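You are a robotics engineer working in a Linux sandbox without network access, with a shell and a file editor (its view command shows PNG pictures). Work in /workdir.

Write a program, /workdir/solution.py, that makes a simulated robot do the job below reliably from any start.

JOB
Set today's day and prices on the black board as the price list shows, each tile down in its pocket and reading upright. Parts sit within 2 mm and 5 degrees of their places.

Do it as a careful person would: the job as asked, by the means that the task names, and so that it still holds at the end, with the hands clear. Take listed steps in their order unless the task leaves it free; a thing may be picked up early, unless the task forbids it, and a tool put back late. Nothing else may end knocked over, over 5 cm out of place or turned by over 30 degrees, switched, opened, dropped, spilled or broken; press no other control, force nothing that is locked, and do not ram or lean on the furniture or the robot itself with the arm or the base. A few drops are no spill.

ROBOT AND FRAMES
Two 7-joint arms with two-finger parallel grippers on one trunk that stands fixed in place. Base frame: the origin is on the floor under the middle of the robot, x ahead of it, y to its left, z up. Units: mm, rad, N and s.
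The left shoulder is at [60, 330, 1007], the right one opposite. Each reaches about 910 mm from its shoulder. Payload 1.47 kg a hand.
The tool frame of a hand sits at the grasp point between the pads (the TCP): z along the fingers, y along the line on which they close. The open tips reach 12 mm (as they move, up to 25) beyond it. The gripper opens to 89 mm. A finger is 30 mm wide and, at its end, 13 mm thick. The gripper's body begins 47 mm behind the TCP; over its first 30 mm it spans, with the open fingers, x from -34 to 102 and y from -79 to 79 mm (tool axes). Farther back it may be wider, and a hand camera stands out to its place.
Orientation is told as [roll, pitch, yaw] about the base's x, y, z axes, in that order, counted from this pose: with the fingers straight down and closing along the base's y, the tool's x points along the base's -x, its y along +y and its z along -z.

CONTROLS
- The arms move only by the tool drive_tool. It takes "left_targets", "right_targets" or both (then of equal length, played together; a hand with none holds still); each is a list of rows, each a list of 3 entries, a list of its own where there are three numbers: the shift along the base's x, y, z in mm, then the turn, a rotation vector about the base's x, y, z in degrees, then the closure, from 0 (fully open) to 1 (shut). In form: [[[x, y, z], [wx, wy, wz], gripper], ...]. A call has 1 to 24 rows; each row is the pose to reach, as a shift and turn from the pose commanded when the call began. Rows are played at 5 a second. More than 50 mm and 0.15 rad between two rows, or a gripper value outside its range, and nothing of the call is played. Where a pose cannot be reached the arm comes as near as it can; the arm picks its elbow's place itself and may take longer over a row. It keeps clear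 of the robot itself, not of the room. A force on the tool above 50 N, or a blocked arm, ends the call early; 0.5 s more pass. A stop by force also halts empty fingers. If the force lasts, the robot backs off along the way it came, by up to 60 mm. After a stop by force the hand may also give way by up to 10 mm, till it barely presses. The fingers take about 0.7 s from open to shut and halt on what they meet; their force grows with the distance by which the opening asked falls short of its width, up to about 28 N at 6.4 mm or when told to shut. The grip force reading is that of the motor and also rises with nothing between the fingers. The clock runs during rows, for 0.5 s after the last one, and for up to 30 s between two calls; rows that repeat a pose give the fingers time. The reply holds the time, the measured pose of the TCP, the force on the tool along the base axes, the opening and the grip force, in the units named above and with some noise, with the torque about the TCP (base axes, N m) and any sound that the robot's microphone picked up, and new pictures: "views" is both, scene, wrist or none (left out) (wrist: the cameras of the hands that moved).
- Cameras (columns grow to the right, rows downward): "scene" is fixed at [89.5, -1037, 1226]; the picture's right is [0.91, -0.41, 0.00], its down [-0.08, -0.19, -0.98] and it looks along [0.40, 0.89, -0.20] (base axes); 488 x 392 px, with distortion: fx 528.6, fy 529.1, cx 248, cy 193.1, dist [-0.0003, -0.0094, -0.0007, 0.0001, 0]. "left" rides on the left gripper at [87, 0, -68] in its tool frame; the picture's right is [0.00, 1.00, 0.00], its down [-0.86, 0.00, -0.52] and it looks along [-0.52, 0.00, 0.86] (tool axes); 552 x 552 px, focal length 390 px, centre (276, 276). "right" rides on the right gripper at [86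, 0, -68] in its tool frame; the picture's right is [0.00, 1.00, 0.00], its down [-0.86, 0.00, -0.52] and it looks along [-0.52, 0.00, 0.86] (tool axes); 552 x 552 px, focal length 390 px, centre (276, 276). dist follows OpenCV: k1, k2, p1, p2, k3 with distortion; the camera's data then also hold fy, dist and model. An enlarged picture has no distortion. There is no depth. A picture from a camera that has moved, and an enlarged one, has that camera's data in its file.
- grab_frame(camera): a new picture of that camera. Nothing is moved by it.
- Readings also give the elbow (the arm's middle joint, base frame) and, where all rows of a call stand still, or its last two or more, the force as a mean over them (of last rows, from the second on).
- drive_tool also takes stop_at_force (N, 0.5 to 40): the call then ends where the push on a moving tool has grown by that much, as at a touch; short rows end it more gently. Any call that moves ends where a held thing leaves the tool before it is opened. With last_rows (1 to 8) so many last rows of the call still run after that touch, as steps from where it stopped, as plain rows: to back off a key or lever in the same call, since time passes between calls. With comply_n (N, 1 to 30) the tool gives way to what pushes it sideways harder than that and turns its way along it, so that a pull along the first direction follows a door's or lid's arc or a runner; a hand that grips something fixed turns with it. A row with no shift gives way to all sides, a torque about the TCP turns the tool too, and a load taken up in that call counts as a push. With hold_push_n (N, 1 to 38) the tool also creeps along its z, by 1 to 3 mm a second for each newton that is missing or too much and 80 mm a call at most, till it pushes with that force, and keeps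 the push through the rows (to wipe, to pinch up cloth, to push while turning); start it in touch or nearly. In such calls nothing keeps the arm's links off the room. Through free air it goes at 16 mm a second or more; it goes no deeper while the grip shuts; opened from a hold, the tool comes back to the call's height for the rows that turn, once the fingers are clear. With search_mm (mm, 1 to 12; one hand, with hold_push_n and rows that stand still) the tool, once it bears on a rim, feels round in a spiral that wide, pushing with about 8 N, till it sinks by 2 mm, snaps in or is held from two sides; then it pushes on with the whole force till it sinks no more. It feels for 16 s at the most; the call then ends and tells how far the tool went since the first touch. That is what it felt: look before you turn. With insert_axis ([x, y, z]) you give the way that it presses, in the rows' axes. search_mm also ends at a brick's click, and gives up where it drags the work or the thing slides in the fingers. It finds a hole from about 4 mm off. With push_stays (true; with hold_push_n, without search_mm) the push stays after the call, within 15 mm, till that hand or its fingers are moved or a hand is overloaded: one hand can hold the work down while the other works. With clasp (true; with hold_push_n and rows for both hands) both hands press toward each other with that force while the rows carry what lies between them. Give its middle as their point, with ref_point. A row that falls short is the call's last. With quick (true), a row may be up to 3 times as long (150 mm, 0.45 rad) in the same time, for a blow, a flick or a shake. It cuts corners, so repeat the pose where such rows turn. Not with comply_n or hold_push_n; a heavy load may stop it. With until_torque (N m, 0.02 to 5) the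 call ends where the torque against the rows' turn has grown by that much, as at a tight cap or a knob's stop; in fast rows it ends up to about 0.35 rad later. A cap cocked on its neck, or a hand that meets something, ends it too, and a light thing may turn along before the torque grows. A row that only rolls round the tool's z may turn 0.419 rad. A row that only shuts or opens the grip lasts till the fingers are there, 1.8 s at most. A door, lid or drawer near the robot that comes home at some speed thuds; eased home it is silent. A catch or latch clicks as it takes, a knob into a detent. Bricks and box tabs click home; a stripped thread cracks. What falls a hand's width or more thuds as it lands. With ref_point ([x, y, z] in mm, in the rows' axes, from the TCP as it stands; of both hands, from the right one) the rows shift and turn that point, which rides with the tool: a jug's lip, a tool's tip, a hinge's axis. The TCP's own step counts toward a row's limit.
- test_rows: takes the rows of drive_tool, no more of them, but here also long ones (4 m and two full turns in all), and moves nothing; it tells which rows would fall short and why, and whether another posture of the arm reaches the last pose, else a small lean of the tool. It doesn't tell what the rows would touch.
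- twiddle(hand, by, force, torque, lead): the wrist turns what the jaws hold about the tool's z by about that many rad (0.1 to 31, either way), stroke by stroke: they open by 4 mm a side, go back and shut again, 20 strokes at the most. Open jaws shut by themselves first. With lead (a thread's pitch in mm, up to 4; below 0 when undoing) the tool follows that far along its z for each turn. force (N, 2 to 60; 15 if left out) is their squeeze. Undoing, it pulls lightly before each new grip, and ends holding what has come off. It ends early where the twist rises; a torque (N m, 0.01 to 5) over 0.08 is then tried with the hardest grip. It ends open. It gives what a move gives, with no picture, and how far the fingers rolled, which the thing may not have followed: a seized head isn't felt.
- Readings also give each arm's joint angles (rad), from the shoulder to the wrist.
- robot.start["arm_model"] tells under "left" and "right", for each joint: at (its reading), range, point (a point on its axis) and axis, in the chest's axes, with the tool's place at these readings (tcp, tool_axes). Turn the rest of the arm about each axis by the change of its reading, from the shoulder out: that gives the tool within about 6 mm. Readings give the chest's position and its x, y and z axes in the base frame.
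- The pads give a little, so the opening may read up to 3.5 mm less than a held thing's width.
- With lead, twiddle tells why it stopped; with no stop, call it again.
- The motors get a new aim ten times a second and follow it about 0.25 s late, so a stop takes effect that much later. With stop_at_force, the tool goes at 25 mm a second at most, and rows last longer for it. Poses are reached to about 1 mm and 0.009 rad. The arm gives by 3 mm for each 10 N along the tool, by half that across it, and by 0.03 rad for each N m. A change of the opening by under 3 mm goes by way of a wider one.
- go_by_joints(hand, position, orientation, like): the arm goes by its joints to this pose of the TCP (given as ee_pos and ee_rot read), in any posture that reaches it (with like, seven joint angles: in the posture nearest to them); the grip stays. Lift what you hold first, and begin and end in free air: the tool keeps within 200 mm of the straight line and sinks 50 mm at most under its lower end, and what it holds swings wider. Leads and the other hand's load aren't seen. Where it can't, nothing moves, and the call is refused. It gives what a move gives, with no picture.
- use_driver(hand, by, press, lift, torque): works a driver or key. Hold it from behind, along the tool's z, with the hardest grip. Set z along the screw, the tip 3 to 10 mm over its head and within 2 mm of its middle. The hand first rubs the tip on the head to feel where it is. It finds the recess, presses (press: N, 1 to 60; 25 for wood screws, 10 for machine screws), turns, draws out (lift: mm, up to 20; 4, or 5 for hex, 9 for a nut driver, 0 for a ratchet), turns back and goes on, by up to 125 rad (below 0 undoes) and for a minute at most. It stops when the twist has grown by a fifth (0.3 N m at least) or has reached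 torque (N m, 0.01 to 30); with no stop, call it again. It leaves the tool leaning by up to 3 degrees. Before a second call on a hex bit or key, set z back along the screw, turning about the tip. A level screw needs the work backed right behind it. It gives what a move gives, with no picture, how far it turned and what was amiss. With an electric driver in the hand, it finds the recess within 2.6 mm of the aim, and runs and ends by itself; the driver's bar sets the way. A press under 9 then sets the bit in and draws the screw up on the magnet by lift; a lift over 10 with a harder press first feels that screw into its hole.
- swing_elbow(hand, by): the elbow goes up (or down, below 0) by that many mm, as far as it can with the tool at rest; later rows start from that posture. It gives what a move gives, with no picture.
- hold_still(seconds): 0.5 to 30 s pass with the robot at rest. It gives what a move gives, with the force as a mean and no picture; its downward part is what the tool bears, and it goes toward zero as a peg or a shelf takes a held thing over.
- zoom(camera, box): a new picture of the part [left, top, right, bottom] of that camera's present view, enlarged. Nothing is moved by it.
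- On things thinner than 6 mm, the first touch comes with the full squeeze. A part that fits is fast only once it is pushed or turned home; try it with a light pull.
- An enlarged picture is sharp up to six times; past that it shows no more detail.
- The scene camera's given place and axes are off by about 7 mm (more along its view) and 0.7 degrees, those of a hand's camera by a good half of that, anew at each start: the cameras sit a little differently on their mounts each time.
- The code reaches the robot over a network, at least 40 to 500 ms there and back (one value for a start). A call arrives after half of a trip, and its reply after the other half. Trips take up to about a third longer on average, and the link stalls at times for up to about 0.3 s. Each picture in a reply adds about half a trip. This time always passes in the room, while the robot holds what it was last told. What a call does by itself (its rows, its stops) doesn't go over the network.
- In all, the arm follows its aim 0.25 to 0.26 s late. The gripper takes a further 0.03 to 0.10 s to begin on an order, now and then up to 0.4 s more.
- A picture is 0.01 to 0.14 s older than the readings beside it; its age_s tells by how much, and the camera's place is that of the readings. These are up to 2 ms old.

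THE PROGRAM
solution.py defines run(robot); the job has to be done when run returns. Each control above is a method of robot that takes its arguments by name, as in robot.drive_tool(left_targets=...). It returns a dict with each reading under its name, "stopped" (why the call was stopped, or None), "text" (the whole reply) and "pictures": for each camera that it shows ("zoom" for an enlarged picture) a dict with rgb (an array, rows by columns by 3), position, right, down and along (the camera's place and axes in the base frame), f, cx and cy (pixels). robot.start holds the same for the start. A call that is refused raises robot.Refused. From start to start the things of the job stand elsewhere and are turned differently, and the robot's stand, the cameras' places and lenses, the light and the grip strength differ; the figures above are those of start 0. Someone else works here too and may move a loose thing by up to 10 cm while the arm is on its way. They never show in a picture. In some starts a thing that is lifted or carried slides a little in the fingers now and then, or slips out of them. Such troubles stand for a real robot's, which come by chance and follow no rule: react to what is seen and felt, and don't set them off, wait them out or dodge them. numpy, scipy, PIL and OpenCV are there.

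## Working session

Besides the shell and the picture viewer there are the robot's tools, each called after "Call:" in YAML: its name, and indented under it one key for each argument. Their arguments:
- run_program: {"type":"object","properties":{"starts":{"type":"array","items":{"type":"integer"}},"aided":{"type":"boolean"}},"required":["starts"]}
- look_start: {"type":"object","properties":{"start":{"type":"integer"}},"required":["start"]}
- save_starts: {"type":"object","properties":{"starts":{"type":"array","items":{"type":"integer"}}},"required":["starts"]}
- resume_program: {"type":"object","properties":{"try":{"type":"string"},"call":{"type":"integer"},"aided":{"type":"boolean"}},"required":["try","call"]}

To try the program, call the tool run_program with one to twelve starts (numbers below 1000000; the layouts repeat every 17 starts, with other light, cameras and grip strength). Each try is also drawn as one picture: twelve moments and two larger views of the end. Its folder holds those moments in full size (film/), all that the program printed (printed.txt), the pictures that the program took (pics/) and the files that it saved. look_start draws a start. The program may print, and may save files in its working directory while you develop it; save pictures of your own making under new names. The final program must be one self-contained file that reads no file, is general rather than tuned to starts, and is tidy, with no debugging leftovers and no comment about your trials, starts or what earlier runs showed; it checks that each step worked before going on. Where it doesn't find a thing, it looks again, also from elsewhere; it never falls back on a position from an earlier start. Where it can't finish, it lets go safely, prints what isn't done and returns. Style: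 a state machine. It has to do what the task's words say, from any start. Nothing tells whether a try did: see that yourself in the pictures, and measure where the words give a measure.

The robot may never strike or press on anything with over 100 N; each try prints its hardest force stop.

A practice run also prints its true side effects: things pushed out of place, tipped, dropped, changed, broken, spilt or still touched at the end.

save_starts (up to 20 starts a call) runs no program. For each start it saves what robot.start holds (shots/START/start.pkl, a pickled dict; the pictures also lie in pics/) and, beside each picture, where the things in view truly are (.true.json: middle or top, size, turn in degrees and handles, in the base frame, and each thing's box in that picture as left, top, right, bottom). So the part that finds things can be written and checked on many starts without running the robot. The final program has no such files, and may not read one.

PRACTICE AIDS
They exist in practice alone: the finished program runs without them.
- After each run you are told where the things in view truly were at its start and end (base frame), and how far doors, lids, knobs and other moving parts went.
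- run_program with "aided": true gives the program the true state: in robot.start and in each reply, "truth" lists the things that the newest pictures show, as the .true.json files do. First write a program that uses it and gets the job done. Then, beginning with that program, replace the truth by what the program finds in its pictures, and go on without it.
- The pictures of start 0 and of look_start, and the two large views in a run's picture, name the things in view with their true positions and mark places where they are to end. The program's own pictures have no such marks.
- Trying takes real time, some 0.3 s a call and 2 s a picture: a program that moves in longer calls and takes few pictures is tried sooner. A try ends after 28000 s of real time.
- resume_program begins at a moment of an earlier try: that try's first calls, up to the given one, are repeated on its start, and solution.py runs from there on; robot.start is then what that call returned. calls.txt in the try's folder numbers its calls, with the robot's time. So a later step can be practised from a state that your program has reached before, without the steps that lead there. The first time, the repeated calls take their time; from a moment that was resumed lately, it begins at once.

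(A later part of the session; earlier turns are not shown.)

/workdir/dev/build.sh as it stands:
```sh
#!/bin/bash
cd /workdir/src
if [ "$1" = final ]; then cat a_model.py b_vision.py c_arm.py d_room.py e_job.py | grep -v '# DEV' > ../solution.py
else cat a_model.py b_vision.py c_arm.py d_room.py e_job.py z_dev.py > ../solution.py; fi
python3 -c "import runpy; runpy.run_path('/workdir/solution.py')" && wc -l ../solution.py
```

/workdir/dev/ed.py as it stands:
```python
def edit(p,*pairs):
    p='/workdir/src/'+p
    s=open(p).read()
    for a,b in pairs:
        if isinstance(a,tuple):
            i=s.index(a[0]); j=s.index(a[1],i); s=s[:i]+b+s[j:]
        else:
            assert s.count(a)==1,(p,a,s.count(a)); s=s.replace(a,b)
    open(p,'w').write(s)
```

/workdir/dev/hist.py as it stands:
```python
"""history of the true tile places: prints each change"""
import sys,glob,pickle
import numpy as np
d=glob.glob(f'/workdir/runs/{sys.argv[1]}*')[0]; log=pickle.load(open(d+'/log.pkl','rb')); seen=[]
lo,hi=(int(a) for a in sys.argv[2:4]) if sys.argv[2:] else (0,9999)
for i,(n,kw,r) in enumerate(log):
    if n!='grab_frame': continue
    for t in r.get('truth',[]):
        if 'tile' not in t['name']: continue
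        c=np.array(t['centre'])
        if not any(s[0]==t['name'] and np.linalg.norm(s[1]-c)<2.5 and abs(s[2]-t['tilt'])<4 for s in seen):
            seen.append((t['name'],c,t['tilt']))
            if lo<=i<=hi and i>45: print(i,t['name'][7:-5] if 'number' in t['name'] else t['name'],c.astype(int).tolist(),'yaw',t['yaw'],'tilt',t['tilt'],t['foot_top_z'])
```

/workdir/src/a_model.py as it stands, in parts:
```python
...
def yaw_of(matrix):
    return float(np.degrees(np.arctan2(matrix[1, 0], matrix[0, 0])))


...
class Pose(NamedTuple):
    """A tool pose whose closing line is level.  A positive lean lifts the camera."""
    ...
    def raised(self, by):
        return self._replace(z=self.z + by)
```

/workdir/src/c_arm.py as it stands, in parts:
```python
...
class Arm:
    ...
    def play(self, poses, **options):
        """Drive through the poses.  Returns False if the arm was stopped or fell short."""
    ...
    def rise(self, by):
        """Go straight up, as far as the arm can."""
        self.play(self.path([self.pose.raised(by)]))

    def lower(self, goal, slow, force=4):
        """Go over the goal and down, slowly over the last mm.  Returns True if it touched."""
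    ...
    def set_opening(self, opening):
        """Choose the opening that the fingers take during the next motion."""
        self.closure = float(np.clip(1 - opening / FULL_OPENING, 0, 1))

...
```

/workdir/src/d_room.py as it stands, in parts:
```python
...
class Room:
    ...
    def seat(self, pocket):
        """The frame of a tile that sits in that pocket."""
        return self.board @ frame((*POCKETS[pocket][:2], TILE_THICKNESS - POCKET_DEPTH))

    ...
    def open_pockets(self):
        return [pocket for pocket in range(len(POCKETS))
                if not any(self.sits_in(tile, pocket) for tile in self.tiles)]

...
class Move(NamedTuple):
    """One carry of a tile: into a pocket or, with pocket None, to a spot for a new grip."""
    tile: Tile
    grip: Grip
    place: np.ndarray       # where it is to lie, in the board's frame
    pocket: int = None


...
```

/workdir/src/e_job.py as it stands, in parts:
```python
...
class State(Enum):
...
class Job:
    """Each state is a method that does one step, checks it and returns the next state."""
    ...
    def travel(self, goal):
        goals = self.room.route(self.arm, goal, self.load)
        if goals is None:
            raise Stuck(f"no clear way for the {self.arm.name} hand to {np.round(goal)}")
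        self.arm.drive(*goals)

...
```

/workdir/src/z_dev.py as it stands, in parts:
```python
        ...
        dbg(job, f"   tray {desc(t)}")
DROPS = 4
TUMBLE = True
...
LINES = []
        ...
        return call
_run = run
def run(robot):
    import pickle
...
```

Call:
run_program:
  starts: [38,41,42,43,44,45]
  aided: true

```text
start 38: the program ran to its end; ended at 1157 s after 418 calls; force stops 0; side effects: none; picture: runs/017_start38/film.png
truly, at the start (base frame, mm): black price board middle [669.0, 63.0, 849.0], turned 96.0 degrees; tuesday tile middle [673.0, 555.0, 849.0], turned -62.0 degrees; number one tile middle [678.0, 417.0, 853.0], turned -90.0 degrees; number four tile middle [915.0, -328.0, 849.0], turned -104.0 degrees; number five tile middle [645.0, -178.0, 853.0], turned 68.0 degrees; number two tile middle [856.0, 412.0, 849.0], turned -39.0 degrees; number three tile middle [533.0, -182.0, 849.0], turned -76.0 degrees; number seven tile middle [701.0, 295.0, 853.0], turned 78.0 degrees; number two tile middle [777.0, -267.0, 853.0], turned -120.0 degrees; number five tile middle [544.0, 394.0, 849.0], turned 2.0 degrees; number four tile middle [668.0, -348.0, 853.0], turned 88.0 degrees; number eight tile middle [615.0, 301.0, 853.0], turned -6.0 degrees
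truly, at the end (base frame, mm): black price board middle [669.0, 63.0, 849.0], turned 96.0 degrees; tuesday tile middle [574.0, 131.0, 861.0], turned 96.0 degrees; number one tile middle [638.0, 57.0, 861.0], turned 96.0 degrees; number four tile middle [740.0, 162.0, 861.0], turned 96.0 degrees; number five tile middle [745.0, 116.0, 861.0], turned 96.0 degrees; number two tile middle [751.0, 70.0, 861.0], turned 97.0 degrees; number three tile middle [689.0, 110.0, 861.0], turned 96.0 degrees; number seven tile middle [685.0, 158.0, 861.0], turned 96.0 degrees; number two tile middle [694.0, 63.0, 861.0], turned 96.0 degrees; number five tile middle [628.0, 150.0, 861.0], turned 97.0 degrees; number four tile middle [633.0, 104.0, 861.0], turned 96.0 degrees; number eight tile middle [615.0, 301.0, 853.0], turned -6.0 degrees; green parts tray middle [692.0, 375.0, 846.0], turned -90.0 degrees; grey parts tray middle [692.0, -245.0, 846.0], turned -90.0 degrees
88 CARRY: the tile slipped out of the fingers
153 CARRY: the left hand did not get to [638.  57. 918.   6.   5.]
183 CARRY: the tile slipped out of the fingers
418 The day and all prices are set.

start 41: the program ran to its end; ended at 906 s after 327 calls; force stops 0; side effects: none; picture: runs/017_start41/film.png
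truly, at the start (base frame, mm): black price board middle [642.0, 2.0, 849.0], turned -89.0 degrees; tuesday tile middle [648.0, 415.0, 853.0], turned -153.0 degrees; number one tile middle [606.0, 346.0, 853.0], turned 79.0 degrees; number four tile middle [747.0, -202.0, 853.0], turned -84.0 degrees; number five tile middle [547.0, -223.0, 853.0], turned -152.0 degrees; number two tile middle [807.0, 426.0, 849.0], turned 61.0 degrees; number three tile middle [542.0, -399.0, 853.0], turned -94.0 degrees; number seven tile middle [483.0, 415.0, 849.0], turned 44.0 degrees; number two tile middle [740.0, -356.0, 853.0], turned 42.0 degrees; number five tile middle [481.0, 201.0, 849.0], turned -14.0 degrees; number four tile middle [631.0, -202.0, 853.0], turned 3.0 degrees; number eight tile middle [565.0, 251.0, 853.0], turned -6.0 degrees; friday tile middle [570.0, -297.0, 853.0], turned -79.0 degrees
truly, at the end (base frame, mm): black price board middle [642.0, 2.0, 849.0], turned -89.0 degrees; tuesday tile middle [730.0, -74.0, 861.0], turned -89.0 degrees; number one tile middle [671.0, 5.0, 861.0], turned -89.0 degrees; number four tile middle [672.0, -42.0, 861.0], turned -89.0 degrees; number five tile middle [560.0, -44.0, 861.0], turned -89.0 degrees; number two tile middle [616.0, 4.0, 861.0], turned -89.0 degrees; number three tile middle [616.0, -44.0, 861.0], turned -89.0 degrees; number seven tile middle [618.0, -90.0, 861.0], turned -89.0 degrees; number two tile middle [559.0, 4.0, 861.0], turned -89.0 degrees; number five tile middle [673.0, -90.0, 861.0], turned -89.0 degrees; number four tile middle [561.0, -90.0, 861.0], turned -89.0 degrees; friday tile middle [570.0, -297.0, 853.0], turned -79.0 degrees; number six tile middle [640.0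, -341.0, 853.0], turned -80.0 degrees; number eight tile middle [565.0, 250.0, 853.0], turned -7.0 degrees; green parts tray middle [642.0, 325.0, 846.0], turned -90.0 degrees; grey parts tray middle [642.0, -295.0, 846.0], turned -90.0 degrees
78 CARRY: the tile slipped out of the fingers
159 CARRY: the left hand did not get to [561. -91. 915. -89.  -0.]
201 CARRY: the tile slipped out of the fingers
327 The day and all prices are set.

start 42: the program ran to its end; ended at 939 s after 339 calls; force stops 0; side effects: none; picture: runs/017_start42/film.png
truly, at the start (base frame, mm): black price board middle [622.0, 45.0, 849.0], turned -90.0 degrees; tuesday tile middle [651.0, 460.0, 853.0], turned -174.0 degrees; number one tile middle [570.0, 373.0, 853.0], turned -102.0 degrees; number four tile middle [704.0, -275.0, 853.0], turned -115.0 degrees; number five tile middle [639.0, -218.0, 853.0], turned 137.0 degrees; number two tile middle [811.0, 452.0, 849.0], turned -76.0 degrees; number three tile middle [578.0, -420.0, 849.0], turned 23.0 degrees; number seven tile middle [670.0, 271.0, 853.0], turned 85.0 degrees; number two tile middle [816.0, -356.0, 849.0], turned -77.0 degrees; number five tile middle [480.0, 249.0, 849.0], turned -100.0 degrees; number four tile middle [673.0, -441.0, 849.0], turned -71.0 degrees; number eight tile middle [565.0, 301.0, 853.0], turned -6.0 degrees; friday tile middle [570.0, -247.0, 853.0], turned -79.0 degrees
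truly, at the end (base frame, mm): black price board middle [622.0, 45.0, 849.0], turned -90.0 degrees; tuesday tile middle [709.0, -33.0, 861.0], turned -90.0 degrees; number one tile middle [652.0, 47.0, 861.0], turned -90.0 degrees; number four tile middle [541.0, -47.0, 861.0], turned -90.0 degrees; number five tile middle [540.0, 0.0, 861.0], turned -90.0 degrees; number two tile middle [596.0, 47.0, 861.0], turned -90.0 degrees; number three tile middle [597.0, 0.0, 861.0], turned -90.0 degrees; number seven tile middle [596.0, -46.0, 861.0], turned -90.0 degrees; number two tile middle [540.0, 47.0, 861.0], turned -90.0 degrees; number five tile middle [652.0, -47.0, 861.0], turned -90.0 degrees; number four tile middle [652.0, 0.0, 861.0], turned -90.0 degrees; number eight tile middle [565.0, 301.0, 853.0], turned -6.0 degrees; green parts tray middle [642.0, 374.0, 846.0], turned -90.0 degrees; friday tile middle [570.0, -247.0, 853.0], turned -79.0 degrees; number six tile middle [640.0, -291.0, 853.0], turned -80.0 degrees; number zero tile middle [717.0, 333.0, 853.0], turned -75.0 degrees
123 CARRY: the tile slipped out of the fingers
154 CARRY: the tile slipped out of the fingers
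173 The fingers closed to 0.4 mm, not on the tile's sides.
339 The day and all prices are set.

start 43: the program ran to its end; ended at 958 s after 322 calls; force stops 0; side effects: none; picture: runs/017_start43/film.png
truly, at the start (base frame, mm): black price board middle [616.0, 229.0, 849.0], turned -89.0 degrees; tuesday tile middle [557.0, 524.0, 853.0], turned -133.0 degrees; number one tile middle [480.0, 597.0, 849.0], turned -98.0 degrees; number four tile middle [714.0, -180.0, 853.0], turned 28.0 degrees; number five tile middle [605.0, -27.0, 853.0], turned -105.0 degrees; number two tile middle [710.0, 577.0, 853.0], turned 136.0 degrees; number three tile middle [511.0, -286.0, 849.0], turned -24.0 degrees; number seven tile middle [546.0, 716.0, 849.0], turned 99.0 degrees; number five tile middle [629.0, 534.0, 853.0], turned 2.0 degrees; number four tile middle [651.0, -86.0, 853.0], turned -169.0 degrees
truly, at the end (base frame, mm): black price board middle [615.0, 228.0, 849.0], turned -89.0 degrees; tuesday tile middle [703.0, 151.0, 861.0], turned -89.0 degrees; number one tile middle [645.0, 230.0, 861.0], turned -89.0 degrees; number four tile middle [534.0, 136.0, 861.0], turned -89.0 degrees; number five tile middle [533.0, 182.0, 861.0], turned -90.0 degrees; number two tile middle [589.0, 231.0, 861.0], turned -89.0 degrees; number three tile middle [590.0, 183.0, 861.0], turned -90.0 degrees; number seven tile middle [591.0, 135.0, 861.0], turned -89.0 degrees; number two tile middle [534.0, 230.0, 861.0], turned -89.0 degrees; number five tile middle [647.0, 137.0, 861.0], turned -89.0 degrees; number four tile middle [646.0, 184.0, 861.0], turned -89.0 degrees; number eight tile middle [566.0, 451.0, 853.0], turned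 -8.0 degrees; green parts tray middle [642.0, 525.0, 846.0], turned -90.0 degrees; number zero tile middle [717.0, 483.0, 853.0], turned -75.0 degrees
54 CARRY: the tile slipped out of the fingers
118 CARRY: the tile slipped out of the fingers
322 The day and all prices are set.

start 44: the program ran to its end; ended at 1081 s after 373 calls; force stops 0; side effects: none; picture: runs/017_start44/film.png
truly, at the start (base frame, mm): black price board middle [679.0, 85.0, 849.0], turned -89.0 degrees; tuesday tile middle [693.0, 420.0, 853.0], turned -84.0 degrees; number one tile middle [628.0, 428.0, 853.0], turned -34.0 degrees; number four tile middle [756.0, -251.0, 853.0], turned 45.0 degrees; number five tile middle [532.0, -186.0, 849.0], turned 108.0 degrees; number two tile middle [753.0, 391.0, 853.0], turned 113.0 degrees; number three tile middle [718.0, -448.0, 849.0], turned 143.0 degrees; number seven tile middle [679.0, 278.0, 853.0], turned -97.0 degrees; number two tile middle [847.0, -275.0, 849.0], turned -178.0 degrees; number five tile middle [668.0, 540.0, 849.0], turned -103.0 degrees; number four tile middle [633.0, -151.0, 853.0], turned -168.0 degrees; number eight tile middle [615.0, 301.0, 853.0], turned -6.0 degrees
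truly, at the end (base frame, mm): black price board middle [679.0, 85.0, 849.0], turned -89.0 degrees; tuesday tile middle [767.0, 9.0, 861.0], turned -89.0 degrees; number one tile middle [709.0, 88.0, 861.0], turned -89.0 degrees; number four tile middle [710.0, 41.0, 861.0], turned -89.0 degrees; number five tile middle [710.0, -6.0, 861.0], turned -89.0 degrees; number two tile middle [596.0, 85.0, 861.0], turned -89.0 degrees; number three tile middle [654.0, 40.0, 861.0], turned -89.0 degrees; number seven tile middle [655.0, -8.0, 861.0], turned -89.0 degrees; number two tile middle [653.0, 86.0, 861.0], turned -89.0 degrees; number five tile middle [597.0, 40.0, 861.0], turned -89.0 degrees; number four tile middle [598.0, -8.0, 861.0], turned -89.0 degrees; number eight tile middle [615.0, 301.0, 853.0], turned -6.0 degrees; green parts tray middle [692.0, 375.0, 846.0], turned -90.0 degrees; friday tile middle [620.0, -247.0, 853.0], turned -79.0 degrees; number six tile middle [690.0, -291.0, 853.0], turned -80.0 degrees; grey parts tray middle [692.0, -245.0, 846.0], turned -90.0 degrees
52 The fingers closed to 0.0 mm, not on the tile's sides.
69 CARRY: the tile slipped out of the fingers
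237 CARRY: the tile slipped out of the fingers
317 CARRY: the left hand did not get to [709.  41. 918.   1. -10.]
373 The day and all prices are set.

start 45: the program ran to its end; ended at 927 s after 347 calls; force stops 0; side effects: none; picture: runs/017_start45/film.png
truly, at the start (base frame, mm): black price board middle [671.0, 31.0, 849.0], turned -95.0 degrees; tuesday tile middle [703.0, 410.0, 853.0], turned -74.0 degrees; number one tile middle [602.0, 508.0, 849.0], turned 173.0 degrees; number four tile middle [757.0, -251.0, 853.0], turned -65.0 degrees; number five tile middle [690.0, -244.0, 853.0], turned -120.0 degrees; number two tile middle [792.0, 409.0, 853.0], turned 36.0 degrees; number three tile middle [648.0, -500.0, 849.0], turned 130.0 degrees; number seven tile middle [690.0, 279.0, 853.0], turned 82.0 degrees; number two tile middle [852.0, -285.0, 849.0], turned -21.0 degrees; number five tile middle [684.0, 513.0, 849.0], turned -178.0 degrees; number four tile middle [537.0, -201.0, 849.0], turned -160.0 degrees; friday tile middle [620.0, -297.0, 853.0], turned -79.0 degrees; number eight tile middle [615.0, 251.0, 853.0], turned -6.0 degrees; number six tile middle [690.0, -341.0, 853.0], turned -80.0 degrees; grey parts tray middle [692.0, -295.0, 846.0], turned -90.0 degrees
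truly, at the end (base frame, mm): black price board middle [671.0, 31.0, 849.0], turned -95.0 degrees; tuesday tile middle [751.0, -54.0, 861.0], turned -95.0 degrees; number one tile middle [702.0, 31.0, 861.0], turned -95.0 degrees; number four tile middle [696.0, -16.0, 861.0], turned -95.0 degrees; number five tile middle [586.0, -6.0, 861.0], turned -95.0 degrees; number two tile middle [590.0, 41.0, 861.0], turned -95.0 degrees; number three tile middle [642.0, -11.0, 861.0], turned -95.0 degrees; number seven tile middle [638.0, -58.0, 861.0], turned -95.0 degrees; number two tile middle [645.0, 35.0, 861.0], turned -95.0 degrees; number five tile middle [693.0, -63.0, 861.0], turned -95.0 degrees; number four tile middle [582.0, -53.0, 861.0], turned -95.0 degrees; friday tile middle [620.0, -297.0, 853.0], turned -79.0 degrees; number six tile middle [690.0, -341.0, 853.0], turned -80.0 degrees; number eight tile middle [615.0, 251.0, 853.0], turned -6.0 degrees; green parts tray middle [692.0, 325.0, 846.0], turned -90.0 degrees; grey parts tray middle [692.0, -295.0, 846.0], turned -90.0 degrees
54 CARRY: the tile slipped out of the fingers
94 CARRY: the left hand did not get to [586.  -6. 916.  -5.   0.]
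96 CARRY: the left hand did not get to [601. 138. 916.  40.   0.]
98 CARRY: the tile slipped out of the fingers
226 The fingers closed to 0.0 mm, not on the tile's sides.
347 The day and all prices are set.
```

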